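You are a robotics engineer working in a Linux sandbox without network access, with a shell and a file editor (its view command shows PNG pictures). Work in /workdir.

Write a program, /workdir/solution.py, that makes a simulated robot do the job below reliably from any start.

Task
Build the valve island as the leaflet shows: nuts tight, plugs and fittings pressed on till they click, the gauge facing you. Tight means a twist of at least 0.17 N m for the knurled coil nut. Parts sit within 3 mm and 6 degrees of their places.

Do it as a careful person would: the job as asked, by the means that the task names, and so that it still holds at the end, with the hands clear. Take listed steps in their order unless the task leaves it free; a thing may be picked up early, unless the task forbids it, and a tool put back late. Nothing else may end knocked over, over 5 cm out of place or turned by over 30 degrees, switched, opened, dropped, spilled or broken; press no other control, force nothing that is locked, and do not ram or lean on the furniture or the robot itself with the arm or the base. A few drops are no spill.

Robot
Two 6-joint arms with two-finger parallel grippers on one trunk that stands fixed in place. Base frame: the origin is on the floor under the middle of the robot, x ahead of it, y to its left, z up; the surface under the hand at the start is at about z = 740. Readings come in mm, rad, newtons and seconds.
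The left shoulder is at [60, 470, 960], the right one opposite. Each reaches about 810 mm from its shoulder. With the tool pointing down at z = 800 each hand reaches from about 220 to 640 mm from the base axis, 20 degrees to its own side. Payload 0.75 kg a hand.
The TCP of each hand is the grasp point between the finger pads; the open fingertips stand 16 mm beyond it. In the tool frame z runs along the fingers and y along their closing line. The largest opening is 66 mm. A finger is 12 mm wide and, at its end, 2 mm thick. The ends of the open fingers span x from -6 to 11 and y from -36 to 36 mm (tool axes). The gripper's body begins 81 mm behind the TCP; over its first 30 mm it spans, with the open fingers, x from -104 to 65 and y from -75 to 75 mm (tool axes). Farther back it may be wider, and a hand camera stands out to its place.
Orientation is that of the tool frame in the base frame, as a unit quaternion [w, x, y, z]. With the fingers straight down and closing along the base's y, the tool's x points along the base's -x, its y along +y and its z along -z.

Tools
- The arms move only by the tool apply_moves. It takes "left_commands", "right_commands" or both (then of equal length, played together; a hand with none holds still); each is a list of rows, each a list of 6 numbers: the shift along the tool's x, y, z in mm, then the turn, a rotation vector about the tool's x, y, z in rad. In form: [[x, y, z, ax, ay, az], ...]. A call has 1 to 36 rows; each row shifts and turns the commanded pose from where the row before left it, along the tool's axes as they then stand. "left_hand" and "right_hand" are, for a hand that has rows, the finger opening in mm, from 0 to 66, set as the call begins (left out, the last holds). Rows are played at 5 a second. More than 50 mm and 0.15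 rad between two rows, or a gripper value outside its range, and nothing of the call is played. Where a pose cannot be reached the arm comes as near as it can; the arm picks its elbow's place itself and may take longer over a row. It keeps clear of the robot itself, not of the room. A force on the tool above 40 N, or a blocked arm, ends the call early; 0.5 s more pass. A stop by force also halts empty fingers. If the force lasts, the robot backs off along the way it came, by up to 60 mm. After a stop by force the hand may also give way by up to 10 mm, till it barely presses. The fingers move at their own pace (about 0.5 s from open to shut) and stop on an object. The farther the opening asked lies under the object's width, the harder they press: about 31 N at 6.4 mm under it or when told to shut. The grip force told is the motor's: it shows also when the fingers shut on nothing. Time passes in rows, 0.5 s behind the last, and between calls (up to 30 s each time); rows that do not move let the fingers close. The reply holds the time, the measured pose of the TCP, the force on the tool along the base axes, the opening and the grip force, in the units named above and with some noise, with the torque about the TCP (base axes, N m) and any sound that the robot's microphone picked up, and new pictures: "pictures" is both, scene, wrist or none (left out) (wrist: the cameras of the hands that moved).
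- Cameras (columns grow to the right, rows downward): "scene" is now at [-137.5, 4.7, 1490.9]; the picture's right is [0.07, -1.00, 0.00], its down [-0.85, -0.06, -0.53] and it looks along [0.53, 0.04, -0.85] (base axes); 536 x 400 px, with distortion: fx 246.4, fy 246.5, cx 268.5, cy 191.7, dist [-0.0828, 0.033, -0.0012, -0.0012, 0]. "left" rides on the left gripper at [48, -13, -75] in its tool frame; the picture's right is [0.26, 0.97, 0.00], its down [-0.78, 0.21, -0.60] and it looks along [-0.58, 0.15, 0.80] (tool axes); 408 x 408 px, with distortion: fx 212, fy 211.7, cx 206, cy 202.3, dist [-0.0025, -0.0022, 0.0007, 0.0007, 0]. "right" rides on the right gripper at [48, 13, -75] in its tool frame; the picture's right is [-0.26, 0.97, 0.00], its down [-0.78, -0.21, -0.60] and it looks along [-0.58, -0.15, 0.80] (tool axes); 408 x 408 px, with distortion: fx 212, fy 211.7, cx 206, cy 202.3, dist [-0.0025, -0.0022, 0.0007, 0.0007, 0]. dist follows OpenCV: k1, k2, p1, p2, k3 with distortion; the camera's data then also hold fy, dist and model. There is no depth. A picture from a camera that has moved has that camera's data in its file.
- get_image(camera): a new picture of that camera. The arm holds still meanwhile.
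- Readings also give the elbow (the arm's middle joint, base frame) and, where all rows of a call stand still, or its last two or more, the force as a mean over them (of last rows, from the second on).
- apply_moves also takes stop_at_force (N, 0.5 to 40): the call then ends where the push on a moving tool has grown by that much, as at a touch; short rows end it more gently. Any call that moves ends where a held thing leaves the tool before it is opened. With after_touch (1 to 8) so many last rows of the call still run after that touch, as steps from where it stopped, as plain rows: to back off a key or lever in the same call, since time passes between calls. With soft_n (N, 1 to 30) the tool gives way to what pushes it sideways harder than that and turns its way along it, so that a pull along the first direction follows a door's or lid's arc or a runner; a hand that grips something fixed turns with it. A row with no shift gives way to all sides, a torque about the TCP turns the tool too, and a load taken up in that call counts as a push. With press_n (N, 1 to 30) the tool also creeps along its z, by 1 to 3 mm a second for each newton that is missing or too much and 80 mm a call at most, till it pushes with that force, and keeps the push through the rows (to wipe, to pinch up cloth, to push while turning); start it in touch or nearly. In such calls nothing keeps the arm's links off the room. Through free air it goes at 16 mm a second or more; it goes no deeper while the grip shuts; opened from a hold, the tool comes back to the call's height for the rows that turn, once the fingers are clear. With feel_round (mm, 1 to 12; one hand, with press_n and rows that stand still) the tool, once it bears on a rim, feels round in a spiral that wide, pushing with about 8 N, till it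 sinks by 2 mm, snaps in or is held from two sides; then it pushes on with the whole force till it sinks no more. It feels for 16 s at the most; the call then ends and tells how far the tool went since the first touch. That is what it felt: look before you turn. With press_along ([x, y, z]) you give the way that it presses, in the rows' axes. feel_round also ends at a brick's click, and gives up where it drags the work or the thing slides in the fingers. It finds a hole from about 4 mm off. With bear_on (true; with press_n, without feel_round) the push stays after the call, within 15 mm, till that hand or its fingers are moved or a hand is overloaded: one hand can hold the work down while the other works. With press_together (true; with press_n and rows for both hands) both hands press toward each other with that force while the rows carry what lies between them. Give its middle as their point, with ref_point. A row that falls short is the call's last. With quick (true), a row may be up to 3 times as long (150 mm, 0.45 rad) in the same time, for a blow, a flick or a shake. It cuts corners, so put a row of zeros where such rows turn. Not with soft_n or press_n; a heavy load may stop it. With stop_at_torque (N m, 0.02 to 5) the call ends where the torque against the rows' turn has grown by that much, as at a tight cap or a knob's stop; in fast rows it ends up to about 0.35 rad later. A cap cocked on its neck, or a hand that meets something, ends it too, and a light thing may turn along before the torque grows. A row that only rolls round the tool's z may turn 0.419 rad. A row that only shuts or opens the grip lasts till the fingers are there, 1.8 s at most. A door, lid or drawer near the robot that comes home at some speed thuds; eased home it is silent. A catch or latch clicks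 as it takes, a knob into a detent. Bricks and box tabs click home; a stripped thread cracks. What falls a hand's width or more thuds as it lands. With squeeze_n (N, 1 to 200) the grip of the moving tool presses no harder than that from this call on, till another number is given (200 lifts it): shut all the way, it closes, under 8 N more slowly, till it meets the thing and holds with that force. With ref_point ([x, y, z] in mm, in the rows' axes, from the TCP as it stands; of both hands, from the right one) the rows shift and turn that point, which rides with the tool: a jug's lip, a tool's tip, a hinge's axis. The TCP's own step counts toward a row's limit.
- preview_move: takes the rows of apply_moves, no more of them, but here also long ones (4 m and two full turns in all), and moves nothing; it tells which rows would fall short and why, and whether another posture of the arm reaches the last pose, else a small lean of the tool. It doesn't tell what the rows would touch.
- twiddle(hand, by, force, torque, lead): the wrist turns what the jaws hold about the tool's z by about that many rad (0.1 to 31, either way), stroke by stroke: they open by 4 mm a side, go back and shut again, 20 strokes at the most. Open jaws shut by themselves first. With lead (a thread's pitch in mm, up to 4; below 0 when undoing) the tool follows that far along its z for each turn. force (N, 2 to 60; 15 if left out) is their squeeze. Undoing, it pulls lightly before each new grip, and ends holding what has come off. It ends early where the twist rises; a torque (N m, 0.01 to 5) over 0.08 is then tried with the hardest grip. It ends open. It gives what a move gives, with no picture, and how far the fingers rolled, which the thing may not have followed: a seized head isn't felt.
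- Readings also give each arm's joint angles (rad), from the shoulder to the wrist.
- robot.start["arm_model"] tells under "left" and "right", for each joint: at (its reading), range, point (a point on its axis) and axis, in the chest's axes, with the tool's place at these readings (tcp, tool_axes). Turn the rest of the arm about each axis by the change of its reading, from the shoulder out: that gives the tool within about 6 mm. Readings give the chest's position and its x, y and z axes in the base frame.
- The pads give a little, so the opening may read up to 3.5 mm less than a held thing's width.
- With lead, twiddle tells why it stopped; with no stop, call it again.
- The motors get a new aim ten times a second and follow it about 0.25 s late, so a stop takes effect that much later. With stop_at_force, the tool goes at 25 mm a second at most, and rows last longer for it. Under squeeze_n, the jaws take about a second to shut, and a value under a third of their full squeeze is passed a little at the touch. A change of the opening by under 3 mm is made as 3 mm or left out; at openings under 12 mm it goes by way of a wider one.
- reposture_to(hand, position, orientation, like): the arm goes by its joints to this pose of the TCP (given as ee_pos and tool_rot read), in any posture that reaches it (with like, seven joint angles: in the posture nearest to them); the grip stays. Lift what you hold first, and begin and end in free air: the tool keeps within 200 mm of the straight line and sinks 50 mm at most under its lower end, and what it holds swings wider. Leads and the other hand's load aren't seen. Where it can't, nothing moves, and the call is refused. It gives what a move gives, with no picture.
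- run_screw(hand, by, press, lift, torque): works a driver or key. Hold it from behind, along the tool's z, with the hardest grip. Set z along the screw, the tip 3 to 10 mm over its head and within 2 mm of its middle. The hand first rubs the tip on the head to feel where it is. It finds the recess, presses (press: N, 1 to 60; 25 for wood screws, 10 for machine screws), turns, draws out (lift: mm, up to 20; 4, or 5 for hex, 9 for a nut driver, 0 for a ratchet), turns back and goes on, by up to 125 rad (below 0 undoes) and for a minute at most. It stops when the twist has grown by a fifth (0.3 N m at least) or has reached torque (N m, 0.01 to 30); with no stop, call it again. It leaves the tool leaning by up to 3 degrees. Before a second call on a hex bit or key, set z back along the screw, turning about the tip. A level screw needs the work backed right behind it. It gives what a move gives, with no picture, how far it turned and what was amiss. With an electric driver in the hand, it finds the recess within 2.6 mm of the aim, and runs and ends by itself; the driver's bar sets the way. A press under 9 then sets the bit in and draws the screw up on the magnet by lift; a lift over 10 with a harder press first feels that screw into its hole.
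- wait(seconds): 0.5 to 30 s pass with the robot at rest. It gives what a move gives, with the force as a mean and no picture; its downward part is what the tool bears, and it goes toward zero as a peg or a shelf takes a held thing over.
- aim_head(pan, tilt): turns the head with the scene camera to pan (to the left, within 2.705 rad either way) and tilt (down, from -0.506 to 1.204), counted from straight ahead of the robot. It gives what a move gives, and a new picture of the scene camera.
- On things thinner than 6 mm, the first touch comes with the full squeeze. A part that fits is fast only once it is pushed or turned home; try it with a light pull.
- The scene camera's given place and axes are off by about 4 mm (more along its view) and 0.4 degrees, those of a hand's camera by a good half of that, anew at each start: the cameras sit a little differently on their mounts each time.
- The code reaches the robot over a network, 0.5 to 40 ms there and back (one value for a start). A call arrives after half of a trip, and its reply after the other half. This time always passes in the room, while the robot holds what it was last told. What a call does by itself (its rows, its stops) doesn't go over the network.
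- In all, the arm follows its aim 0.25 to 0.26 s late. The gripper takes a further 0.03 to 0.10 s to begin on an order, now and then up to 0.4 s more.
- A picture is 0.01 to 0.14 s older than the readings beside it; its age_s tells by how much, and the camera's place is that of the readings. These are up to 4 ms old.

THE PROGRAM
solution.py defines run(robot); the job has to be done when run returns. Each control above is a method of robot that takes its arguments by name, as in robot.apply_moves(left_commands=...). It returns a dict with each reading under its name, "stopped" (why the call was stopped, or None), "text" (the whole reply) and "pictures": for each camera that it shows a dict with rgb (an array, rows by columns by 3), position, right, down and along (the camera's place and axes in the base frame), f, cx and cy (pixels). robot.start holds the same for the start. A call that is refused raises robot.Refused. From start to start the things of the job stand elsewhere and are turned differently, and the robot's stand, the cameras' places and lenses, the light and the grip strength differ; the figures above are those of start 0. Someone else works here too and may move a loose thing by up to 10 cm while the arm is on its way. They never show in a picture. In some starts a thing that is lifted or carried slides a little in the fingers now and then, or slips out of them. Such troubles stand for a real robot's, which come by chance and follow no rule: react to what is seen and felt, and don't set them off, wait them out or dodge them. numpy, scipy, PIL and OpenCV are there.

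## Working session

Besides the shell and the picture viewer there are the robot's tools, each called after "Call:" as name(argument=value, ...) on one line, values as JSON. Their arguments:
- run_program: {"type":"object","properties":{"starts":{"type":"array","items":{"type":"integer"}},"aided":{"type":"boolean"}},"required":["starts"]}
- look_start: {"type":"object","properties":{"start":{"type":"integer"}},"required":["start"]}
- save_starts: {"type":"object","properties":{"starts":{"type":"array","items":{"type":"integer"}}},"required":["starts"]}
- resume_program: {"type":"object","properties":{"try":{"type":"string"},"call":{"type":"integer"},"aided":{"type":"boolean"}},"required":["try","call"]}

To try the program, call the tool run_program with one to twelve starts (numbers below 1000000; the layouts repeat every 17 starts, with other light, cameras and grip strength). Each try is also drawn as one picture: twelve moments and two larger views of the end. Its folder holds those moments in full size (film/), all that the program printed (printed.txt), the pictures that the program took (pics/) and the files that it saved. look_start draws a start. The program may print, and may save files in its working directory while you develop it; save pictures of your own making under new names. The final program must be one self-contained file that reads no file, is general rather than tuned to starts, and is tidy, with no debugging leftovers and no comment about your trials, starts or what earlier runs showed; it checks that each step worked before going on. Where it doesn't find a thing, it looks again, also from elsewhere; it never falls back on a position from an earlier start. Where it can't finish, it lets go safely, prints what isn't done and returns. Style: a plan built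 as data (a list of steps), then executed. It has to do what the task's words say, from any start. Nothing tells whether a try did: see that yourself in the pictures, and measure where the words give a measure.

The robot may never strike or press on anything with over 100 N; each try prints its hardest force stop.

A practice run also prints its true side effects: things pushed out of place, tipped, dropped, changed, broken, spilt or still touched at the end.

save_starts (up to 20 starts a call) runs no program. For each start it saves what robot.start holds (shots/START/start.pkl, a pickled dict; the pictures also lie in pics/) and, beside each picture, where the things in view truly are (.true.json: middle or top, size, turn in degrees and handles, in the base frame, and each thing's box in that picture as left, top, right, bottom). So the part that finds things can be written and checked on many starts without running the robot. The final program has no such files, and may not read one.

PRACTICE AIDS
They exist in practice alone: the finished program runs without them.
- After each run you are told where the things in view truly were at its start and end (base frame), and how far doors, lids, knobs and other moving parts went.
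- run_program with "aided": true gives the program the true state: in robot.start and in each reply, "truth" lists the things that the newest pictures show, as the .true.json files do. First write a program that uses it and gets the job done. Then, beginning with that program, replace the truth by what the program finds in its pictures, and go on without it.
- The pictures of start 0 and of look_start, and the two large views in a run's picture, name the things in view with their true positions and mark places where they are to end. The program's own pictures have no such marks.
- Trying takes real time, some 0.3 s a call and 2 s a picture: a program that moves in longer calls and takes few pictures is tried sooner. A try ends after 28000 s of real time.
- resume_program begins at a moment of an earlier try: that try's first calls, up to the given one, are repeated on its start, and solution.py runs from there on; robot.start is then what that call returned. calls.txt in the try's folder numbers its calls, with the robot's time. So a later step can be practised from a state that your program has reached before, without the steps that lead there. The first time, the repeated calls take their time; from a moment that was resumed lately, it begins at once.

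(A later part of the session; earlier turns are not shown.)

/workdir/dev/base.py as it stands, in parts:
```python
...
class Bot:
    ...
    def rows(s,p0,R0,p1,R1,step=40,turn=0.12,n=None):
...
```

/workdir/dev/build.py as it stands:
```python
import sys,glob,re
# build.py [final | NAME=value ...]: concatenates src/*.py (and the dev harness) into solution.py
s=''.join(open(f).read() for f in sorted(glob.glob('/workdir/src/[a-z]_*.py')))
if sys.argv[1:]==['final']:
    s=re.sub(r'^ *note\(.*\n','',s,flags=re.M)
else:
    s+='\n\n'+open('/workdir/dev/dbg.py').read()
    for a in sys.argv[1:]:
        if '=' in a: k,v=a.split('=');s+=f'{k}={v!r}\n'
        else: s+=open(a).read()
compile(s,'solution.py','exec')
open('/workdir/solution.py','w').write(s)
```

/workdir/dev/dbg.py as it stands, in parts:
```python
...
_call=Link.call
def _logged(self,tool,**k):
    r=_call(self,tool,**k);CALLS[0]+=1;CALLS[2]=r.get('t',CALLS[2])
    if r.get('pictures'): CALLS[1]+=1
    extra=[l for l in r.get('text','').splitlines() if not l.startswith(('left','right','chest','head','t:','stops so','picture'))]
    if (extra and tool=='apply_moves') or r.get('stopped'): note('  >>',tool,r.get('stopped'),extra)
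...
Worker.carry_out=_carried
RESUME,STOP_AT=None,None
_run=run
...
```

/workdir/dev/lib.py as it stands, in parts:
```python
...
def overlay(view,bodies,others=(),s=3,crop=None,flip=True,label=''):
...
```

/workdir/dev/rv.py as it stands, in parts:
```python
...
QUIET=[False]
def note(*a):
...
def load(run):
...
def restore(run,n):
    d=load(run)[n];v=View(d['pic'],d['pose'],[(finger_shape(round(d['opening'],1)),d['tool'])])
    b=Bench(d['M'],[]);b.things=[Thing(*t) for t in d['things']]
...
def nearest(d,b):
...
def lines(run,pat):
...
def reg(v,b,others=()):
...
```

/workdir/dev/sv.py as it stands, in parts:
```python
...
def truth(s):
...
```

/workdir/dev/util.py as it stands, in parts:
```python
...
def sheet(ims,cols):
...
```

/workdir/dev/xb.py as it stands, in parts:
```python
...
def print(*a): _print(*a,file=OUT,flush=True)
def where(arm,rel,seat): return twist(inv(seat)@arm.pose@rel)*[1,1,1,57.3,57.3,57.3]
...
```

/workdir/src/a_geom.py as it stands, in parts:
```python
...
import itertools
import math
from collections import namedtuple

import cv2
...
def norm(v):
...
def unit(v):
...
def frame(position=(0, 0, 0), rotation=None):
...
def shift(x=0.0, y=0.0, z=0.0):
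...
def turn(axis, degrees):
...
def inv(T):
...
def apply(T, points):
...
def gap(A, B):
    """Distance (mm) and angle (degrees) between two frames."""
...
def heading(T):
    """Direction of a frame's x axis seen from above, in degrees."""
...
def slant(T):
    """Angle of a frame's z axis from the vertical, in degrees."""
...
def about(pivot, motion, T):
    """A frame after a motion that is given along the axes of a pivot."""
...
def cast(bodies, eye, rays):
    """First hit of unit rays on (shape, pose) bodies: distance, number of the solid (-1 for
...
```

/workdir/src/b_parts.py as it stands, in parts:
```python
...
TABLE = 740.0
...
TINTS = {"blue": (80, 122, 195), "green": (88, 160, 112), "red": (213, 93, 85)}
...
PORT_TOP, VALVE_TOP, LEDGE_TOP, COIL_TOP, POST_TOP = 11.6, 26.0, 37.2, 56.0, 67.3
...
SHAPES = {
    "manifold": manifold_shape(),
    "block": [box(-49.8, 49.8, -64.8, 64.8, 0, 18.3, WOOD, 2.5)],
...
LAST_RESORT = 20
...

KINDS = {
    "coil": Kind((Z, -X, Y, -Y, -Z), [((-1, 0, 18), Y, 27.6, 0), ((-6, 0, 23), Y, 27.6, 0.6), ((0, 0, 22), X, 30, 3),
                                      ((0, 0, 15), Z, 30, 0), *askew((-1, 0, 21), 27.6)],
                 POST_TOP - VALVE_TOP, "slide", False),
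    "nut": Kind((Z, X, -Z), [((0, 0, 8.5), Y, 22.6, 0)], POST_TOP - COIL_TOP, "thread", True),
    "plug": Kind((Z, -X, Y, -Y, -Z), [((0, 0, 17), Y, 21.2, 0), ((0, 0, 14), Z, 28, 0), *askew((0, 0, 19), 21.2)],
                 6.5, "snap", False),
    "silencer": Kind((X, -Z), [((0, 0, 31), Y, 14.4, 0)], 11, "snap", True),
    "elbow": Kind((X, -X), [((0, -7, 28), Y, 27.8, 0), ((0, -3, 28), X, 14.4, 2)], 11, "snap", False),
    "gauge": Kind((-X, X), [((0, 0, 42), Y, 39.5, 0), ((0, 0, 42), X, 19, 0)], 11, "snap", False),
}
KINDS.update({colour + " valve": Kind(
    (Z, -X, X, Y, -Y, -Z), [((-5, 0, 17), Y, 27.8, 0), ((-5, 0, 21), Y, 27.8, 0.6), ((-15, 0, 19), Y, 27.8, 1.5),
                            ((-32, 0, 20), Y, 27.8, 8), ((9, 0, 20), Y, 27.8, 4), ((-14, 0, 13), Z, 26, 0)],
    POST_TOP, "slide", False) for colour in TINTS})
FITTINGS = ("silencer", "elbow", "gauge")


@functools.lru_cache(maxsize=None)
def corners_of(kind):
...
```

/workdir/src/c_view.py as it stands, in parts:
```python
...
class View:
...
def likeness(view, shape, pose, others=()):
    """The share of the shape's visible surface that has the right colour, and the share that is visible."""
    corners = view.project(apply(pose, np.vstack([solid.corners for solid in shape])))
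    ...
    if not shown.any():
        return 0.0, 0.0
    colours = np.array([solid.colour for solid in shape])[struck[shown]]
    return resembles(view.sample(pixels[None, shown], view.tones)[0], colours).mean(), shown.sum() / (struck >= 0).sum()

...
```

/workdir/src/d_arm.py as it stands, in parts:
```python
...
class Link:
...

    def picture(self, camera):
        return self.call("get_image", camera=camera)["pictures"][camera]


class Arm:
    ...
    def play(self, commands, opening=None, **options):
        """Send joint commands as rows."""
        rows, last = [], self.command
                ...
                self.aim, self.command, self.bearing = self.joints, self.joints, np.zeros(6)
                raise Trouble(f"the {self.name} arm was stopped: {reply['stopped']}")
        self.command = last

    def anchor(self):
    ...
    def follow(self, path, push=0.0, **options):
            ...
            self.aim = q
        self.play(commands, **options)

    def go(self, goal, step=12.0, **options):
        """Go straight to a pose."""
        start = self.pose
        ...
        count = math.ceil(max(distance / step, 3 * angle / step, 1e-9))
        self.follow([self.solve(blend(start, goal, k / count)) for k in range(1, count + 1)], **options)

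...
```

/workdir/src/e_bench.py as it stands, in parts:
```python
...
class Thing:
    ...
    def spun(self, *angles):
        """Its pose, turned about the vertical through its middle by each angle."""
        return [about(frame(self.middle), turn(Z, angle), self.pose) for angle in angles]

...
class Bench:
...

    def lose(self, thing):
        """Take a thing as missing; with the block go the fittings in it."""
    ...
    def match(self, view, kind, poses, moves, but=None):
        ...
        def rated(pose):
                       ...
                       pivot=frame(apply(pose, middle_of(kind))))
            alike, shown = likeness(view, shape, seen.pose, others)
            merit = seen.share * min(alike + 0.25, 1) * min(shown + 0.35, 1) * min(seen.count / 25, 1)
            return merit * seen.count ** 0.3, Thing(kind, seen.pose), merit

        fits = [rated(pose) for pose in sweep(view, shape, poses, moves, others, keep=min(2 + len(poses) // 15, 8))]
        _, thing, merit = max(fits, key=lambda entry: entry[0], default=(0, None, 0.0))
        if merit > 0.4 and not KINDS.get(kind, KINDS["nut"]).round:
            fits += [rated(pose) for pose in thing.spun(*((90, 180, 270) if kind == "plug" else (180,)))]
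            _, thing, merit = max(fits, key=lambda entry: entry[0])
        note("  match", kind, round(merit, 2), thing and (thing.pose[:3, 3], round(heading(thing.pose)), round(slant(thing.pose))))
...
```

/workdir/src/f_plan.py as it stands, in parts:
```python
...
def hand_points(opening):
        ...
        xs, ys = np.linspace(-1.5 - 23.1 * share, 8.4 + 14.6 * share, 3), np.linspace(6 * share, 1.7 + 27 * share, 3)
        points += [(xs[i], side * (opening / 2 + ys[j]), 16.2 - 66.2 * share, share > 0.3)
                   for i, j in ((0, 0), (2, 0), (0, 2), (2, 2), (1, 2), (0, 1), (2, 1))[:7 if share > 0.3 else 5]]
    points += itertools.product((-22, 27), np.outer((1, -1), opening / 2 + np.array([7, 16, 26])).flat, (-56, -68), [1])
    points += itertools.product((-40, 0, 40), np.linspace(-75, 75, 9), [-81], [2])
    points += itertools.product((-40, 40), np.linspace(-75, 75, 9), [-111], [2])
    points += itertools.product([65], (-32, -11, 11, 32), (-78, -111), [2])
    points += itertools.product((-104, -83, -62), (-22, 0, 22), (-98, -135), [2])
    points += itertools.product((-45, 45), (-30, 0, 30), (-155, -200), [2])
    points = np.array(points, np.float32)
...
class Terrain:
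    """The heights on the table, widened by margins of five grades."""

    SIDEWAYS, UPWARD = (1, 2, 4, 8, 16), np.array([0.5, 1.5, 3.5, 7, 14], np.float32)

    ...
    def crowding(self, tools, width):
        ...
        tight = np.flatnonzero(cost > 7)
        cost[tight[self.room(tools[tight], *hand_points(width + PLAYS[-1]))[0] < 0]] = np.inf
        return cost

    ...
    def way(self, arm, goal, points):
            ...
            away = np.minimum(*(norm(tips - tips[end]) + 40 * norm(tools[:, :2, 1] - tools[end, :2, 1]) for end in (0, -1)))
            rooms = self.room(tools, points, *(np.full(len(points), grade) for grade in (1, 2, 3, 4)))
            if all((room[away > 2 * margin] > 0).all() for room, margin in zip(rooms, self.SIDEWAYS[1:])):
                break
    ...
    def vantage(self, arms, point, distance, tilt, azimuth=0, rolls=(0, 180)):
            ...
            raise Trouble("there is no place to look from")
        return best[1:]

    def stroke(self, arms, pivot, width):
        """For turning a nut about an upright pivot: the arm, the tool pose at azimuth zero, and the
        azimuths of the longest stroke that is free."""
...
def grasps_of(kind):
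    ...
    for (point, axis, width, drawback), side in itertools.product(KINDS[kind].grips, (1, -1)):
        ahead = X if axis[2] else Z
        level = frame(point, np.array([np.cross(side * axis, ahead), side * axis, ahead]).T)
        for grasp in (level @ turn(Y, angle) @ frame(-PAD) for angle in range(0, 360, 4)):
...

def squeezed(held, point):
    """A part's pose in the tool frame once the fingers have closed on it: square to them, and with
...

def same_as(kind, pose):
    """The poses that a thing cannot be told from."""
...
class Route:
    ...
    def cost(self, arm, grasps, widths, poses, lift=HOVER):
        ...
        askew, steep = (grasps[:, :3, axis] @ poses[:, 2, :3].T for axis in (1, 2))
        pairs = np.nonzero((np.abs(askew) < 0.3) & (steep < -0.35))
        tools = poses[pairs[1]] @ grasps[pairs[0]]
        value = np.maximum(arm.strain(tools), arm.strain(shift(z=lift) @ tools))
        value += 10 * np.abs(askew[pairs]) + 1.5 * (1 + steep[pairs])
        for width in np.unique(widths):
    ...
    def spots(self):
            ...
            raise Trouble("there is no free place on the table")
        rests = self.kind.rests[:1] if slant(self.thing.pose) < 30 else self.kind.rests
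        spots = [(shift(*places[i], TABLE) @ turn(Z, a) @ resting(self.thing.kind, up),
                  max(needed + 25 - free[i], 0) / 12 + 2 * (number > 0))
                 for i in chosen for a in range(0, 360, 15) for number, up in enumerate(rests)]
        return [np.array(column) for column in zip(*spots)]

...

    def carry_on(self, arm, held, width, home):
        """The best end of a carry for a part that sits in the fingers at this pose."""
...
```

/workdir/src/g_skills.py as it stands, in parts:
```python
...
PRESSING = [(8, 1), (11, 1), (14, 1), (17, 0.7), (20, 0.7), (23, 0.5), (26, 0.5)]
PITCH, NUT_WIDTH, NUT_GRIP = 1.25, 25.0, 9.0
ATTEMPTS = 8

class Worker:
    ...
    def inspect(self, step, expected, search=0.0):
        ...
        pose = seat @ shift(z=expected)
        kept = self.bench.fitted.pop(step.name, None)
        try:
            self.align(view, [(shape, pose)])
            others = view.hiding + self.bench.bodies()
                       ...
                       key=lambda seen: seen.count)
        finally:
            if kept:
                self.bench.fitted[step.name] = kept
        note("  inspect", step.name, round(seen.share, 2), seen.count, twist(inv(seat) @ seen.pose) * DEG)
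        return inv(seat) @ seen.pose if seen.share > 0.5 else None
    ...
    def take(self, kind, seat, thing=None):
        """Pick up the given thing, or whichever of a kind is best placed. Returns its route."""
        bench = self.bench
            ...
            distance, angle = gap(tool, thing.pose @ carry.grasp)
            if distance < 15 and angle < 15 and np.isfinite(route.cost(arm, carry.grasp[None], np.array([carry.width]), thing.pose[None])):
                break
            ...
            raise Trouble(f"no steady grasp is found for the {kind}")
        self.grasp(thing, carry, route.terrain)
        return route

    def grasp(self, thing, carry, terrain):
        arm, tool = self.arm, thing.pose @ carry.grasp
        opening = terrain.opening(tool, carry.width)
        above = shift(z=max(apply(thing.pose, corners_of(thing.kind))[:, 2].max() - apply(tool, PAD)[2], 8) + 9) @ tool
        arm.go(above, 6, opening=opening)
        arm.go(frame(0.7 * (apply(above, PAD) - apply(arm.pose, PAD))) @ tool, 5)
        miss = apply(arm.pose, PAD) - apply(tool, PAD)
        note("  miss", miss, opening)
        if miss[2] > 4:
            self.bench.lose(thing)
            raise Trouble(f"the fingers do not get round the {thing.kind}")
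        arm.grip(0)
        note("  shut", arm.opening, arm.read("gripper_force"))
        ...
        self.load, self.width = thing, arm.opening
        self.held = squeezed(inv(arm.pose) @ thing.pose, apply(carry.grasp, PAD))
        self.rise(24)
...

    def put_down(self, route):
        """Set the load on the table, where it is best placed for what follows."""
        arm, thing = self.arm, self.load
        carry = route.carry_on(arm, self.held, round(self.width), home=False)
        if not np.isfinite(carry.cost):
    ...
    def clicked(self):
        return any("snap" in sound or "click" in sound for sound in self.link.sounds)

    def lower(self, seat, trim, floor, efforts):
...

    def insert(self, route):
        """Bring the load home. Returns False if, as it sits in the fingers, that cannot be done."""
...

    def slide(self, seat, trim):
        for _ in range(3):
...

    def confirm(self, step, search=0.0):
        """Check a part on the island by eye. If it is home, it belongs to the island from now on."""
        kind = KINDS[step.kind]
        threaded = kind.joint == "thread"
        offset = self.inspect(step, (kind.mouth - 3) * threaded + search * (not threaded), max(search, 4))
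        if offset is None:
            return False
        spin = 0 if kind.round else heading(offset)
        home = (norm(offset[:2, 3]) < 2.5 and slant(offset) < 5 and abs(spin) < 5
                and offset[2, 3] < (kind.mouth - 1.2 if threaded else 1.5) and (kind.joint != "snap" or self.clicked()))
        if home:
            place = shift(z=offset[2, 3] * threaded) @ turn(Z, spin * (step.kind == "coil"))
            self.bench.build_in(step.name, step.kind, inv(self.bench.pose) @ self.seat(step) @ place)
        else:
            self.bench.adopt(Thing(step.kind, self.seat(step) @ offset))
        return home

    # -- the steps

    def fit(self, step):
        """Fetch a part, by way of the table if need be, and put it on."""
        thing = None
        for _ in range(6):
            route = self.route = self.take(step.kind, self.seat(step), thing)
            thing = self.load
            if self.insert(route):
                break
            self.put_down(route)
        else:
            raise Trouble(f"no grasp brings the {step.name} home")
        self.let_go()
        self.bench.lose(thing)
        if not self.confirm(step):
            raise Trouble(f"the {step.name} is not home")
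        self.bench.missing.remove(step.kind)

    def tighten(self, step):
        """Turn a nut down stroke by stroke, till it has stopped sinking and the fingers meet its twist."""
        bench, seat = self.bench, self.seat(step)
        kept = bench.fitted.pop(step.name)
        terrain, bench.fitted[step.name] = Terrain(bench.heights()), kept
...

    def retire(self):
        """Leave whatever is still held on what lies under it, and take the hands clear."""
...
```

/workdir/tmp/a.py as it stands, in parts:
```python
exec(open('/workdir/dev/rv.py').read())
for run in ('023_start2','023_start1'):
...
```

```bash
cd /workdir && python - <<'E'
def sub(p,*pairs):
    s=open(p).read()
    for a,b in zip(pairs[::2],pairs[1::2]):
        assert s.count(a)==1,(p,a,s.count(a))
        s=s.replace(a,b)
    open(p,'w').write(s)
open('/workdir/dev/sub.py','w').write('''def sub(p,*pairs):
    p='/workdir/'+p;s=open(p).read()
    for a,b in zip(pairs[::2],pairs[1::2]):
        assert s.count(a)==1,(p,a,s.count(a))
        s=s.replace(a,b)
    open(p,'w').write(s)
def between(p,a,b,new):
    p='/workdir/'+p;s=open(p).read();i=s.index(a);j=s.index(b,i) if b else len(s)
    open(p,'w').write(s[:i]+new+s[j:])
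''')
exec(open('/workdir/dev/sub.py').read())
between('src/b_parts.py','KINDS = {','FITTINGS =','''KINDS = {
    "block": Kind((Z,), [], 0, None, False),
    "coil": Kind((Z, -X, Y, -Y, -Z),
                 [((-1, 0, 18), Y, 27.6, 0), ((-6, 0, 23), Y, 27.6, 0.6), ((0, 0, 22), X, 30, 3),
                  ((0, 0, 15), Z, 30, 0), *askew((-1, 0, 21), 27.6)], POST_TOP - VALVE_TOP, "slide", False),
    "nut": Kind((Z, X, -Z), [((0, 0, 8), Y, 23.5, 0)], POST_TOP - COIL_TOP, "thread", True),
    "plug": Kind((Z, -X, Y, -Y, -Z),
                 [((0, 0, 17), Y, 21.6, 0), ((0, 0, 14), Z, 28, 0), *askew((0, 0, 19), 21.6)], 6.5, "snap", False),
    "silencer": Kind((X, -Z), [((0, 0, 30), Y, 14.4, 0)], 11, "snap", True),
    "elbow": Kind((X, -X), [((0, -7, 28), Y, 27.8, 0), ((0, -3, 28), X, 14.4, 2)], 11, "snap", False),
    "gauge": Kind((-X, X), [((0, 0, 42), X, 19, 0),
                            *(((0, 0, 42), turn(X, a)[:3, 1], 39.5, 0) for a in range(-24, 25, 8))], 11, "snap", False),
}
KINDS.update({colour + " valve": Kind(
    (Z, -X, X, Y, -Y, -Z),
    [((-5, 0, 17), Y, 27.8, 0), ((-5, 0, 21), Y, 27.8, 0.6), ((-15, 0, 19), Y, 27.8, 1.5),
     ((-32, 0, 20), Y, 27.8, 8), ((9, 0, 20), Y, 27.8, 4), ((-14, 0, 13), Z, 26, 0)],
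    POST_TOP, "slide", False) for colour in TINTS})
''')
sub('src/c_view.py',
'''    """The share of the shape's visible surface that has the right colour, and the share that is visible."""''',
'''    """The share of the shape's visible surface that has the right colour, the share of its outline's
    area that is visible, and that area in pixels."""''',
'''        return 0.0, 0.0
''','''        return 0.0, 0.0, 0.0
''',
'''    return resembles(view.sample(pixels[None, shown], view.tones)[0], colours).mean(), shown.sum() / (struck >= 0).sum()''',
'''    alike = resembles(view.sample(pixels[None, shown], view.tones)[0], colours)
    return alike.mean(), shown.sum() / (struck >= 0).sum(), shown.mean() * np.ptp(corners, axis=0).prod()''')
sub('src/e_bench.py',
'''            alike, shown = likeness(view, shape, seen.pose, others)
            merit = seen.share * min(alike + 0.25, 1) * min(shown + 0.35, 1) * min(seen.count / 25, 1)
            return merit * seen.count ** 0.3, Thing(kind, seen.pose), merit
''','''            alike, shown, area = likeness(view, shape, seen.pose, others)
            merit = seen.share * min(alike + 0.25, 1) * min(shown + 0.35, 1) * min(seen.count / 25, 1)
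            evidence = (seen.share * alike) ** 2 * (seen.count * area) ** 0.5 * (1 if slant(pose) < 30 else 0.9)
            return evidence, Thing(kind, seen.pose), merit
''','''not KINDS.get(kind, KINDS["nut"]).round''','''not KINDS[kind].round''')
sub('src/f_plan.py',
'''16.2 - 66.2 * share, share > 0.3)''','''16.2 - 66.2 * share, 1 + (share > 0.3))''',
'''(-56, -68), [1])''','''(-56, -68), [2])''',
'''[-81], [2])''','''[-81], [3])''','''[-111], [2])''','''[-111], [3])''','''(-78, -111), [2])''','''(-78, -111), [3])''',
'''(-98, -135), [2])''','''(-98, -135), [3])''','''(-155, -200), [2])''','''(-155, -200), [3])''',
'''margins of five grades''','''margins of six grades''',
'''(1, 2, 4, 8, 16), np.array([0.5, 1.5''','''(0, 1, 2, 4, 8, 16), np.array([0, 0.5, 1.5''',
'''        cost[tight[self.room(tools[tight], *hand_points(width + PLAYS[-1]))[0] < 0]] = np.inf
''','''        points, grades = hand_points(width + PLAYS[-1])
        spare, bare = self.room(tools[tight], points, grades, grades - 1)
        cost[tight] += np.where(bare < 0, np.inf, 25 * (spare < 0))
''',
'''for grade in (1, 2, 3, 4)))''','''for grade in (2, 3, 4, 5)))''','''self.SIDEWAYS[1:]''','''self.SIDEWAYS[2:]''',
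'''        ahead = X if axis[2] else Z
''','''        ahead = np.cross(X, axis) if abs(axis[0]) < 0.01 else Z
''',
'''(np.abs(askew) < 0.3)''','''(np.abs(askew) < 0.48)''',
'''10 * np.abs(askew[pairs])''','''12 * askew[pairs] ** 2''')
between('src/f_plan.py','def squeezed(','def same_as','''def squeezed(kind, held, grasp):
    """A part's pose in the tool frame once the fingers have closed on it: square to them, and with
    the point of the grip midway between them."""
    axis = held[:3, :3] @ (grasp[:3, 1] if SHAPES[kind][0].barrel else grasp[:3, 1].round())
    swing = np.cross(axis, Y)
    held = about(frame(PAD), frame(rotation=rot(unit(swing) * math.asin(norm(swing)))), held)
    return shift(y=-apply(held @ grasp, PAD)[1]) @ held


''')
sub('src/f_plan.py',
'''        rests = self.kind.rests[:1] if slant(self.thing.pose) < 30 else self.kind.rests
        spots = [(shift(*places[i], TABLE) @ turn(Z, a) @ resting(self.thing.kind, up),
                  max(needed + 25 - free[i], 0) / 12 + 2 * (number > 0))
                 for i in chosen for a in range(0, 360, 15) for number, up in enumerate(rests)]
''','''        rests = list(zip(self.kind.rests, [0] + [2] * 5))[:1 if slant(self.thing.pose) < 30 else None]
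        if self.thing.kind in FITTINGS:
            rests.append((Z, 3 * LAST_RESORT))  # on its stem, from which it tips over
        spots = [(shift(*places[i], TABLE) @ turn(Z, a) @ resting(self.thing.kind, up),
                  max(needed + 25 - free[i], 0) / 12 + drawback)
                 for i in chosen for a in range(0, 360, 15) for up, drawback in rests]
''',
'''    def carry_on(self''','''    def allows(self, arm, grasp, width, pose):
        return np.isfinite(self.cost(arm, grasp[None], np.array([width]), pose[None], 10)).all()

    def carry_on(self''')
sub('src/d_arm.py',
'''    def picture(self, camera):
        return''','''    def picture(self, camera):
        """A picture of the robot at rest."""
        self.call("wait", seconds=0.5)
        return''',
'''        """Send joint commands as rows."""''','''        """Send joint commands as rows. Returns False if they were ended by the torque asked for."""''',
'''                raise Trouble(f"the {self.name} arm was stopped: {reply['stopped']}")
        self.command = last
''','''                if "stop_at_torque" in options and "torque" in reply["stopped"]:
                    return False
                raise Trouble(f"the {self.name} arm was stopped: {reply['stopped']}")
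        self.command = last
        return True
''',
'''        self.play(commands, **options)
''','''        return self.play(commands, **options)
''',
'''        """Go straight to a pose."""''','''        """Go straight to a pose, and come to rest there."""''',
'''/ count)) for k in range(1, count + 1)], **options)''','''/ count)) for k in (*range(1, count + 1), count)], **options)''')
E
grep -n "stopped" runs/024_start2/out.txt | head -2 | cut -c1-400; cat tmp/t.py tmp/p.py
```

```text
40:[674 p97 t1386 c4]   >> apply_moves stopped in row 5 (right hand): the torque grew by the amount asked; the commanded pose is now the measured one ['stopped in row 5 (right hand): the torque grew by the amount asked; the commanded pose is now the measured one']
44:[681 p98 t1394 c5]   >> apply_moves stopped in row 7 (right hand): the torque grew by the amount asked; the commanded pose is now the measured one ['stopped in row 7 (right hand): the torque grew by the amount asked; the commanded pose is now the measured one']
exec(open('/workdir/dev/sv.py').read())
LOUD=len(sys.argv)>1
def note(*a):
    if LOUD: print(*a)
V=pickle.load(open('tmp/views.pkl','rb'))
for s in ([int(a) for a in sys.argv[1:]] or range(9)):
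    t0=time.time();sc=View(V[s][0]);b=Bench.find_manifold(sc);t1=time.time()
    print(s,b is not None and (b[:3,3],round(heading(b),1)),round(t1-t0,1))
    sc.pose=M@inv(b)@sc.pose
    b=Bench(M,['block','elbow','gauge']+['silencer']*2+['coil','nut','plug']*3+[c+' valve' for c in TINTS])
    S=[View(p,pose,[(finger_shape(op),tool)]) for p,pose,op,tool in V[s][1]]+[sc]
    for v in S: b.take_in(v)
    t2=time.time()
    b.search([S[i] for i in (3,8,4,9,2,7,0,5,10)])
    tr=truth(s);out=[]
    for t in b.things:
        c=[p for k,p in tr if k==t.kind]
        if not c: continue
        p=min(c,key=lambda p:gap(p,t.pose)[0]);d,a=gap(p,t.pose)
        if t.kind in('nut','silencer'): a=0
        if d>2.5 or a>4: out.append((t.kind,round(d,1),round(a)))
    print('   missing',b.missing,'off',out,round(t2-t1,1),round(time.time()-t2,1))
    H=b.heights();cv2.imwrite(f'tmp/h{s}.png',np.clip((H[::-2,::-2]*2.+50*(H[::-2,::-2]>0)),0,255).astype('u1'))
    pickle.dump((b.bare,[(t.kind,t.pose) for t in b.things]),open(f'tmp/bench{s}.pkl','wb'))
exec(open('/workdir/dev/sv.py').read())
def note(*a): pass
class Rb: pass
Rb.start=pickle.load(open('shots/0/start.pkl','rb'));link=Link(Rb);arms=[Arm(link,n) for n in ('left','right')]
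def desc(T):
    z=T[:3,2];return f"az{np.degrees(np.arctan2(z[1],z[0])):.0f}/lean{np.degrees(np.arccos(-z[2])):.0f}/{'cam-low' if T[2,0]<0 else 'cam-high'}"
for s in ([int(a) for a in sys.argv[1:]] or range(17)):
    t0=time.time();b=Bench(M,[]);b.bare,th=pickle.load(open(f'tmp/bench{s if s<9 else 0}.pkl','rb'))
    if s>=9: b.bare[100:580,250:990]=1
    b.things=[Thing(k,p) for k,p in truth(s)]
    if s<9: b.things=[Thing(*t) for t in th]
    for t in b.things: b.claim(t.body)
    out=[]
    for st in leaflet():
        place=(b.fitted[st.base][0] if st.base else np.eye(4))@st.place;seat=M@place
        if st.action=='tighten':
            f=b.fitted.pop(st.name);arm,g,az=Terrain(b.heights()).stroke(arms,seat@shift(z=9),25);b.fitted[st.name]=f
            if len(sys.argv)>1: print('  tighten',arm.name,desc(g),az[0],az[-1])
            continue
        if not b.of_kind(st.kind): print('no',st.kind);continue
        th=None;n=0
        while True:
            try: r,c=choose_carry([Route(b,arms,t,seat) for t in ([th] if th else b.of_kind(st.kind))])
            except Trouble as e: print(s,st.name,e);th=b.of_kind(st.kind)[0];break
            th=r.thing;n+=1
            if len(sys.argv)>1: print(' ',st.name,round(c.cost,1),c.arm.name,c.start[:2,3].round(),desc(c.start@c.grasp),apply(c.grasp,PAD),'->',c.home,c.goal[:2,3].round(),desc(c.goal@c.grasp),c.arm.solve(c.goal@c.grasp))
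            if n==1: out.append(round(c.cost))
            th.pose=c.goal
            if c.home or n>4: break
        if n>1: out[-1]=f'{out[-1]}x{n}'
        b.things.remove(th);b.build_in(st.name,st.kind,place)
    print(s,*out,round(time.time()-t0,1),'s')
```

```bash
cd /workdir && python - <<'E'
exec(open('/workdir/dev/sub.py').read())
G='src/g_skills.py'
sub(G,'''PITCH, NUT_WIDTH, NUT_GRIP = 1.25, 25.0, 9.0
''','''PITCH, NUT_WIDTH, NUT_GRIP = 1.25, 25.0, 8.5
TIGHT = 0.2  # N m, a little more than the job asks for
''',
'''            alike, shown = likeness(''','''            alike, shown, _ = likeness(''',
'''        """Pick up the given thing, or whichever of a kind is best placed. Returns its route."""''',
'''        """Pick up the given thing, or whichever of a kind is best placed."""''',
'''np.isfinite(route.cost(arm, carry.grasp[None], np.array([carry.width]), thing.pose[None])):''',
'''route.allows(arm, carry.grasp, carry.width, thing.pose):''',
'''        self.grasp(thing, carry, route.terrain)
        return route

    def grasp(self, thing, carry, terrain):
        arm, tool = self.arm, thing.pose @ carry.grasp
        opening = terrain.opening(tool, carry.width)
''','''        self.route = route
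        self.grasp(thing, carry)

    def grasp(self, thing, carry):
        arm, tool = self.arm, thing.pose @ carry.grasp
        opening = self.route.terrain.opening(tool, carry.width)
''',
'''        arm.go(frame(0.7 * (apply(above, PAD) - apply(arm.pose, PAD))) @ tool, 5)
        miss = apply(arm.pose, PAD) - apply(tool, PAD)
        note("  miss", miss, opening)
        if miss[2] > 4:
            self.bench.lose(thing)
            raise Trouble(f"the fingers do not get round the {thing.kind}")
''','''        miss, trim = apply(arm.pose, PAD) - apply(above, PAD), np.zeros(3)
        for _ in range(2):
            trim -= 0.7 * miss * (1, 1, 0.5)
            arm.go(frame(trim) @ tool, 5)
            miss = apply(arm.pose, PAD) - apply(tool, PAD)
            note("  miss", miss, opening)
            if norm(miss) < 2 or miss[2] > 6:
                break
        if miss[2] > 4:
            self.bench.lose(thing)
            raise Trouble(f"the fingers do not get round the {thing.kind}")
''',
'''squeezed(inv(arm.pose) @ thing.pose, apply(carry.grasp, PAD))''','''squeezed(thing.kind, inv(arm.pose) @ thing.pose, carry.grasp)''',
'''    def put_down(self, route):''','''    def put_down(self):''',
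'''        carry = route.carry_on(arm, self.held, round(self.width), home=False)''','''        carry = self.route.carry_on(arm, self.held, round(self.width), home=False)''',
'''        return any("snap" in sound or "click" in sound for sound in self.link.sounds)
''','''        """Whether the step's part has snapped in, and not popped out again."""
        return re.findall("snap|pop", " ".join(["pop", *self.link.sounds]))[-1] == "snap"
''')
sub('src/a_geom.py','import math\n','import math\nimport re\n')
between(G,'    def insert(self','    def slide(','''    def insert(self):
        """Bring the load home. Returns False if, as it sits in the fingers, that cannot be done."""
        arm, kind, width = self.arm, KINDS[self.load.kind], round(self.width)
        carry = self.route.carry_on(arm, self.held, width, home=True)
        if not np.isfinite(carry.cost):
            return False
        seat = carry.goal
        self.travel(arm, shift(z=kind.mouth + 28) @ seat @ inv(self.held))
        for attempt in range(4):
            self.sight()
            if not self.route.allows(arm, inv(self.held), width, seat):
                return False
            if attempt == 0:
                arm.go(shift(z=kind.mouth + 10) @ seat @ inv(self.held), 6)
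            elif getattr(self, kind.joint)(seat, np.zeros(2)):
                return True
            else:
                self.withdraw(seat)
        raise Trouble(f"the {self.load.kind} does not go on")

''')
between(G,'    def confirm(self','    def retire(','''    def confirm(self, step, search=0.0):
        """Check a part on the island by eye, in doubt from a second side as well. If it is home, it
        belongs to the island from now on."""
        kind, seat = KINDS[step.kind], self.seat(step)
        threaded = kind.joint == "thread"
        highest = {"slide": 2.0, "thread": kind.mouth - 1.4, "snap": 3.5 if self.clicked() else -np.inf}[kind.joint]
        loose = None
        for side in range(2):
            if side:
                self.travel(*Terrain(self.bench.heights()).vantage([self.arm], apply(seat, middle_of(step.kind)), 170, 45), 66)
            offset = self.inspect(step, kind.mouth - 3 if threaded else search, max(search, 4))
            if offset is None:
                continue
            spin = 0 if kind.round else heading(offset)
            if norm(offset[:2, 3]) < 2.5 and offset[2, 3] < highest and slant(offset) < 5 and abs(spin) < 5:
                place = shift(z=offset[2, 3] * threaded) @ turn(Z, spin * (step.kind == "coil"))
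                self.bench.build_in(step.name, step.kind, inv(self.bench.pose) @ seat @ place)
                self.bench.missing.remove(step.kind)
                return True
            loose = Thing(step.kind, seat @ offset)
        if loose:
            self.bench.adopt(loose)
        return False

    # -- the steps

    def fit(self, step):
        """Fetch a part, by way of the table if need be, and put it on."""
        thing = None
        for _ in range(6):
            if not self.load:
                self.take(step.kind, self.seat(step), thing)
            thing = self.load
            if self.insert():
                break
            self.put_down()
        else:
            raise Trouble(f"no grasp brings the {step.name} home")
        self.let_go()
        self.bench.lose(thing)
        if not self.confirm(step):
            raise Trouble(f"the {step.name} is not home")

    def nut_height(self, step, expected):
        """Measure how far a nut stands above its seat. One that is off its thread is to be fitted anew."""
        bench, offset = self.bench, self.inspect(step, expected, 3)
        if offset is None or norm(offset[:2, 3]) > 3 or offset[2, 3] > KINDS["nut"].mouth - 1:
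            self.rise(25)
            del bench.fitted[step.name]
            bench.missing.append(step.kind)
            if not self.confirm(step, 6):
                raise Trouble(f"the {step.name} is not on its thread")
            raise Trouble(f"the {step.name} is hard to see")
        bench.build_in(step.name, step.kind, inv(bench.pose) @ self.seat(step) @ shift(z=max(offset[2, 3], 0)))
        return offset[2, 3]

    def tighten(self, step):
        """Turn a nut down stroke by stroke, till it sits on its coil and twice meets the twist asked for."""
        if step.name not in self.bench.fitted:
            self.fit(step)
        seat, opening = self.seat(step), NUT_WIDTH + PLAYS[0]
        height = (inv(seat) @ self.bench.pose @ self.bench.fitted[step.name][0])[2, 3]
        with self.bench.without(step.name):
            terrain = Terrain(self.bench.heights())
        arm, grasp, azimuths = terrain.stroke(self.arms, frame(apply(seat, (0, 0, NUT_GRIP))), NUT_WIDTH)
        sink = PITCH * np.ptp(azimuths) / 360
        note("tighten", arm.name, azimuths[[0, -1]], slant(grasp))

        def at(azimuth, lift=0.0):
            return frame(apply(seat, (0, 0, NUT_GRIP + max(height, 0) + lift))) @ turn(Z, azimuth) @ grasp

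        def stroke():
            """Grip, turn, open and go back. Returns whether the twist ended the turn."""
            arm.grip(0)
            if not NUT_WIDTH - 6 < arm.opening < NUT_WIDTH + 1:
                arm.grip(opening)
                raise Trouble(f"the fingers have missed the {step.name}")
            free = arm.follow([arm.solve(at(a)) for a in azimuths[1:]], stop_at_torque=TIGHT)
            reached = azimuths[np.argmin([gap(arm.pose, at(a))[1] for a in azimuths])]
            note("   stroke", round(height, 2), free, reached, arm.opening)
            if not free:
                arm.grip(opening)
                arm.anchor()
            arm.follow([arm.aim] * 2 + [arm.solve(at(a)) for a in azimuths[::-1] if a >= reached], opening=opening)
            return not free

        self.travel(arm, at(azimuths[0], 25), opening)
        height = self.nut_height(step, height)
        arm.go(at(azimuths[0]), 5)
        firm = idle = 0
        while firm < 2:
            before, count = height, 0
            while count < 5 and firm < 2:
                firm, count = firm + 1 if stroke() else 0, count + 1
                height -= sink * (not firm)
            arm.anchor()
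            height = self.nut_height(step, max(height, 0))
            idle = idle + 1 if before - height < 0.3 * count * sink else 0
            if idle > 1 and firm < 2:
                raise Trouble(f"the {step.name} does not get tight")
        if height > 1.2:
            raise Trouble(f"the {step.name} binds before it is down")
        self.bench.build_in(step.name, step.kind, inv(self.bench.pose) @ seat)
        self.rise(25)

    def recover(self, step):
        """After a mishap: get the hand free and empty. Returns whether the part turns out to be home."""
        arm, thing, seat = self.arm, self.load, self.seat(step)
        if arm is None:
            return False
        at_seat = thing and norm(self.over(seat)[:2]) < 12 and self.over(seat)[2] < KINDS[thing.kind].mouth + 35
        if thing and arm.opening > self.width - 3:
            if at_seat:
                self.withdraw(seat)
            self.rise(15)
            self.put_down()
            return False
        if thing:
            thing.pose, self.load = arm.pose @ self.held, None
            self.bench.lose(thing)
            arm.grip(self.width + PLAYS[1])
        elif step.action == "tighten":
            arm.grip(max(arm.opening, NUT_WIDTH + PLAYS[0]))
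        self.rise(HOVER)
        return at_seat and self.confirm(step, KINDS[thing.kind].mouth / 2)

    def carry_out(self, step):
        """Do a step, and after each mishap do it again."""
        self.link.sounds.clear()
        for attempt in range(ATTEMPTS):
            note("STEP", step.action, step.name, attempt)
            try:
                return getattr(self, step.action)(step)
            except Trouble as trouble:
                note("TROUBLE", trouble)
                last = trouble
            for _ in range(3):
                with contextlib.suppress(Trouble):
                    if self.recover(step) and step.action == "fit":
                        return None
                    break
        raise Trouble(f"{step.action} {step.name}: {last}")

''')
sub(G,'''        kept = self.bench.fitted.pop(step.name, None)
        try:
''','''        with self.bench.without(step.name):
''','''        finally:
            if kept:
                self.bench.fitted[step.name] = kept
''','')
sub('src/e_bench.py','''    def lose(self, thing):''','''    @contextlib.contextmanager
    def without(self, name):
        """The island as it would be without one of its parts."""
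        whole = self.fitted
        self.fitted = {other: entry for other, entry in whole.items() if other != name}
        try:
            yield
        finally:
            self.fitted = whole

    def lose(self, thing):''')
sub('src/f_plan.py','''        return best[1:]


@functools''','''        return best[1], best[2], np.linspace(best[3][0], best[3][-1], len(best[3]) // 2 + 1)


@functools''')
sub('dev/dbg.py','''    extra=[l''','''    if tool=='wait':
        mv=[np.array(r[a+'_ee_pos'])-before[a+'_ee_pos'] for a in ('left','right')];mv=max(mv,key=norm)
        if norm(mv)>0.5: note('  settle',mv)
    extra=[l''','''    r=_call(self,tool,**k);''','''    before=self.reading;r=_call(self,tool,**k);''',
'''RESUME,STOP_AT=None,None''','''_tinit=Trouble.__init__
def _troubled(self,*a): _tinit(self,*a);note('  trouble raised:',str(a[0])[:150])
Trouble.__init__=_troubled
_take_in=Bench.take_in
def _taken(self,v):
    if not v.hiding:
        VIEWS.append(dict(n=CALLS[1],call=CALLS[0],arm='scene',pic=dict(rgb=v.rgb.astype('u1'),f=v.focal[0],fy=v.focal[1],cx=v.centre[0],cy=v.centre[1],dist=v.dist),pose=v.pose,M=self.pose,
            things=[(t.kind,t.pose) for t in self.things],fitted={k:p for k,(p,_) in self.fitted.items()},load=None))
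    else: VIEWS[-1].update(pose=v.pose,tool=v.hiding[0][1])
    return _take_in(self,v)
Bench.take_in=_taken
RESUME,STOP_AT=None,None''')
sub('dev/rv.py',"[(finger_shape(round(d['opening'],1)),d['tool'])])","[(finger_shape(round(d['opening'],1)),d['tool'])] if 'tool' in d else [])")
E
sed -i 's/az\[0\],az\[-1\]/az[0],az[-1]/; s/f=b.fitted.pop(st.name);arm,g,az/f=b.fitted.pop(st.name);arm,g,az/' tmp/p.py
python dev/build.py && (python tmp/t.py > tmp/t.out; python tmp/p.py 0 | tail -8 ) ; cat tmp/t.out
```

```text
  green plug 1.8 right [ 531. -313.] az-23/lean32/cam-low [ 0.  0. 17.] -> True [558. -53.] az0/lean32/cam-low [ 0.82  0.97  0.87 -0.49  0.96  1.03]
  red plug 1.3 right [ 503. -247.] az13/lean16/cam-low [ 0.  0. 17.] -> True [ 558. -108.] az0/lean16/cam-low [ 0.69  0.95  0.82 -0.19  1.16  0.74]
  rear left silencer 15.0 right [ 605. -250.] az82/lean48/cam-low [ 0.  0. 30.] -> False [483.   0.] az0/lean42/cam-high [ 1.09  1.    1.18 -0.94  0.83 -1.44]
  rear left silencer 3.3 left [483.   0.] az0/lean46/cam-high [ 0.  0. 30.] -> True [599.  52.] az-70/lean44/cam-low [ 0.52  1.02  0.94  0.77  0.7  -1.18]
  front left silencer 4.8 right [ 631. -315.] az-38/lean48/cam-high [ 0.  0. 30.] -> True [555.  52.] az20/lean48/cam-high [ 0.94  1.13  0.77 -0.76  0.64 -2.07]
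  front right elbow 1.8 right [ 657. -229.] az19/lean20/cam-low [ 0. -7. 28.] -> True [ 551. -158.] az0/lean20/cam-low [ 0.63  0.78  1.26 -0.27  0.84  0.78]
  rear right gauge 3.1 right [ 683. -294.] az43/lean22/cam-low [ 0.  0. 42.] -> True [ 603. -158.] az21/lean21/cam-low [ 0.54  0.88  1.03 -0.08  0.87  0.61]
0 13 11x2 11x2 5 12x2 11x2 5 4 3 3 2 1 15x2 5 2 3 9.3 s
0 (array([580.02, -51.52, 767.6 ]), np.float64(0.5)) 1.3
   missing [] off [] 0.6 6.3
1 (array([574.68, -50.45, 767.6 ]), np.float64(-0.1)) 1.1
   missing [] off [] 0.5 7.2
2 (array([572.99, -53.5 , 767.59]), np.float64(-0.3)) 1.0
   missing [] off [('coil', np.float64(3.6), 2)] 0.4 11.5
3 (array([577.08, -42.29, 767.6 ]), np.float64(0.3)) 1.1
   missing [] off [] 0.4 5.4
4 (array([574.89, -50.11, 767.61]), np.float64(-0.0)) 1.6
   missing [] off [] 0.6 10.6
5 (array([580.57, -46.35, 767.6 ]), np.float64(0.5)) 1.0
   missing [] off [] 0.4 5.4
6 (array([577.89, -50.85, 767.6 ]), np.float64(0.4)) 1.5
   missing [] off [('nut', np.float64(2.7), 0)] 0.5 6.2
7 (array([567.77, -47.36, 767.6 ]), np.float64(-0.0)) 1.4
   missing [] off [] 0.5 5.8
8 (array([575.62, -46.95, 767.6 ]), np.float64(-0.5)) 1.5
   missing [] off [] 0.4 6.6
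```

```bash
cd /workdir && cat > tmp/a.py <<'E'
exec(open('/workdir/dev/rv.py').read())
QUIET[0]=True
run=sys.argv[1];s=int(run.split('start')[1]);bad=0;tot=0;ims=[];mer={}
for n,d in load(run).items():
    d,v,b=restore(run,n)
    if d['load'] or n<=1: continue
    rev=n in [k for k,l in lines(run,'^miss')]
    if not rev and n>11: continue
    if n<=11:
        if reg(v,b).share<.55: continue
        v.hiding=[(v.hiding[0][0],v.pose@inv(d['pose'])@d['tool'])]
        b.things=[Thing(k,d['M']@inv(M)@p) for k,p in truth(s)];b.take_in(v);ts=b.things
    else: ts=[nearest(d,b)]
    for t in ts:
        c=[d['M']@inv(M)@p for k,p in truth(s) if k==t.kind];p=min(c,key=lambda p:gap(p,t.pose)[0])
        if gap(p,t.pose)[0]>8 or t.kind in('block',): continue
        al,sh,area=likeness(v,t.shape,p,b.bodies(t)+v.hiding)
        if sh<.6: continue
        f,m=b.match(v,t.kind,t.spun(90 if t.kind=='plug' else 0),grid(8,8,1.5),but=t);tot+=1
        a=0 if KINDS[t.kind].round else gap(f.pose,p)[1];mer.setdefault((t.kind,rev),[]).append(m)
        if a>15 and m>.5:
            print(run,n,t.kind,'rev',rev,'angle',round(a),'merit',round(m,2),'area',round(area));bad+=1
            im=overlay(v,[f.body],v.hiding,s=8,crop=12,label=f'{n}');ims.append(cv2.resize(im,None,fx=300/max(im.shape),fy=300/max(im.shape)))
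print(bad,tot,{k:(round(min(x),2),round(np.median(x),2)) for k,x in sorted(mer.items()) if k[1]})
if ims: cv2.imwrite(f'tmp/a{s}.png',sheet(ims,6))
E
(python tmp/a.py 023_start0; python tmp/a.py 023_start2) > tmp/o1 & (python tmp/a.py 023_start1; python tmp/a.py 023_start3) > tmp/o2; wait; cat tmp/o1 tmp/o2 | sed 's/np.float64//g'
```

```text
023_start0 7 plug rev False angle 89 merit 0.82 area 1422
023_start0 11 plug rev False angle 178 merit 0.83 area 586
023_start0 97 plug rev True angle 90 merit 0.5 area 2346
3 58 {('blue valve', True): ((0.81), (0.81)), ('coil', True): ((0.92), (0.95)), ('elbow', True): ((0.88), (0.88)), ('gauge', True): ((0.91), (0.91)), ('green valve', True): ((1.0), (1.0)), ('nut', True): ((0.99), (1.0)), ('plug', True): ((0.38), (0.45)), ('red valve', True): ((1.0), (1.0)), ('silencer', True): ((0.91), (0.93))}
023_start2 7 plug rev False angle 91 merit 0.61 area 1015
023_start2 9 plug rev False angle 93 merit 0.71 area 652
023_start2 97 plug rev True angle 90 merit 0.82 area 1599
3 51 {('blue valve', True): ((0.99), (0.99)), ('coil', True): ((0.96), (0.97)), ('green valve', True): ((1.0), (1.0)), ('nut', True): ((0.95), (0.97)), ('plug', True): ((0.82), (0.82)), ('red valve', True): ((0.97), (0.97))}
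023_start1 4 plug rev False angle 92 merit 0.62 area 825
023_start1 7 plug rev False angle 90 merit 0.8 area 1453
023_start1 9 plug rev False angle 88 merit 0.63 area 928
023_start1 9 plug rev False angle 91 merit 0.68 area 861
023_start1 102 plug rev True angle 89 merit 0.63 area 3515
023_start1 106 plug rev True angle 91 merit 0.75 area 1508
023_start1 116 plug rev True angle 91 merit 0.66 area 2387
7 64 {('blue valve', True): ((0.99), (0.99)), ('coil', True): ((0.89), (0.9)), ('elbow', True): ((0.85), (0.85)), ('gauge', True): ((0.93), (0.93)), ('green valve', True): ((1.0), (1.0)), ('nut', True): ((1.0), (1.0)), ('plug', True): ((0.63), (0.7)), ('red valve', True): ((1.0), (1.0)), ('silencer', True): ((0.83), (0.86))}
023_start3 7 plug rev False angle 91 merit 0.75 area 1615
023_start3 97 plug rev True angle 89 merit 0.83 area 1666
2 48 {('blue valve', True): ((0.8), (0.8)), ('coil', True): ((0.86), (0.86)), ('green valve', True): ((0.75), (0.75)), ('nut', True): ((0.95), (0.99)), ('plug', True): ((0.83), (0.83)), ('red valve', True): ((1.0), (1.0))}
```

```bash
cd /workdir && python - <<'E'
exec(open('/workdir/dev/sub.py').read())
sub('src/e_bench.py','''            fits += [rated(pose) for pose in thing.spun(*((90, 180, 270) if kind == "plug" else (180,)))]
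''','''            for pose in thing.spun(*((90, 180, 270) if kind == "plug" else (180,))):
                fits += map(rated, sweep(view, shape, [pose], grid(4, 4, 1), others, keep=1))
''','''        """Its pose, turned about the vertical through its middle by each angle."""
        return [about(frame(self.middle), turn(Z, angle), self.pose) for angle in angles]''',
'''        """Its pose, turned about the vertical through its bulk by each angle."""
        bulk = apply(self.pose, self.shape[0].centre) if self.kind == "plug" else self.middle
        return [about(frame(bulk), turn(Z, angle), self.pose) for angle in angles]''')
E
(python tmp/a.py 023_start0; python tmp/a.py 023_start2) > tmp/o1 & (python tmp/a.py 023_start1; python tmp/a.py 023_start3) > tmp/o2; wait; cat tmp/o1 tmp/o2 | sed 's/np.float64//g'
```

```text
0 58 {('blue valve', True): ((0.81), (0.81)), ('coil', True): ((0.92), (0.95)), ('elbow', True): ((0.88), (0.88)), ('gauge', True): ((0.91), (0.91)), ('green valve', True): ((1.0), (1.0)), ('nut', True): ((0.99), (1.0)), ('plug', True): ((0.37), (0.75)), ('red valve', True): ((1.0), (1.0)), ('silencer', True): ((0.91), (0.93))}
0 51 {('blue valve', True): ((0.99), (0.99)), ('coil', True): ((0.96), (0.97)), ('green valve', True): ((1.0), (1.0)), ('nut', True): ((0.95), (0.97)), ('plug', True): ((0.93), (0.93)), ('red valve', True): ((0.97), (0.97))}
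0 64 {('blue valve', True): ((0.99), (0.99)), ('coil', True): ((0.89), (0.9)), ('elbow', True): ((0.85), (0.85)), ('gauge', True): ((0.93), (0.93)), ('green valve', True): ((1.0), (1.0)), ('nut', True): ((1.0), (1.0)), ('plug', True): ((0.75), (0.83)), ('red valve', True): ((1.0), (1.0)), ('silencer', True): ((0.83), (0.86))}
0 48 {('blue valve', True): ((0.8), (0.8)), ('coil', True): ((0.86), (0.86)), ('green valve', True): ((0.75), (0.75)), ('nut', True): ((0.95), (0.99)), ('plug', True): ((0.92), (0.92)), ('red valve', True): ((1.0), (1.0))}
```

```bash
cd /workdir && sed -i 's/if merit > 0.4 and not KINDS/if merit > 0.3 and not KINDS/' src/e_bench.py && cat > tmp/c.py <<'E'
exec(open('/workdir/dev/rv.py').read())
QUIET[0]=True
for run in sys.argv[1:]:
  for n,l in lines(run,'^miss'):
    d,v,b=restore(run,n);t=nearest(d,b)
    f,m=b.match(v,t.kind,[t.pose],grid(8,8,1.5),but=t)
    if f is None: continue
    al,sh,area=likeness(v,f.shape,f.pose,b.bodies(t)+v.hiding)
    if al>.72: continue
    px=v.lattice(2).reshape(-1,2);dep,st,nr=cast([f.body]+v.hiding,v.pose[:3,3],v.rays(px));T=v.sample(px[None],v.tones)[0];out=[]
    for name,sel in (('top',nr[:,2]>.7),('side',nr[:,2]<.7)):
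        k=(st==0)&sel
        if k.sum()>10:
            off=np.median(T[k],0)-tone(f.shape[0].colour);out.append((name,int(k.sum()),np.round(np.exp(np.median(T[k],0))-10).astype(int).tolist(),'L',round(float(lightness(off)),2),'C',round(float(norm(chroma(off))),2),round(float(resembles(T[k],f.shape[0].colour).mean()),2)))
    print(run,n,t.kind,round(al,2),*out)
E
python tmp/c.py 023_start0 023_start1 023_start2 023_start3
```

```text
Traceback (most recent call last):
  File "/workdir/tmp/c.py", line 10, in <module>
    px=v.lattice(2).reshape(-1,2);dep,st,nr=cast([f.body]+v.hiding,v.pose[:3,3],v.rays(px));T=v.sample(px[None],v.tones)[0];out=[]
                                                                                              ~~~~~~~~^^^^^^^^^^^^^^^^^^
  File "/workdir/src/c_view.py", line 66, in sample
    return cv2.remap(self.soft if image is None else image, pixels[..., 0], pixels[..., 1],
           ~~~~~~~~~^^^^^^^^^^^^^^^^^^^^^^^^^^^^^^^^^^^^^^^^^^^^^^^^^^^^^^^^^^^^^^^^^^^^^^^
cv2.error: OpenCV(4.12.0) /io/opencv/modules/imgproc/src/imgwarp.cpp:1713: error: (-215:Assertion failed) dst.cols < SHRT_MAX && dst.rows < SHRT_MAX && src.cols < SHRT_MAX && src.rows < SHRT_MAX in function 'remap'
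```

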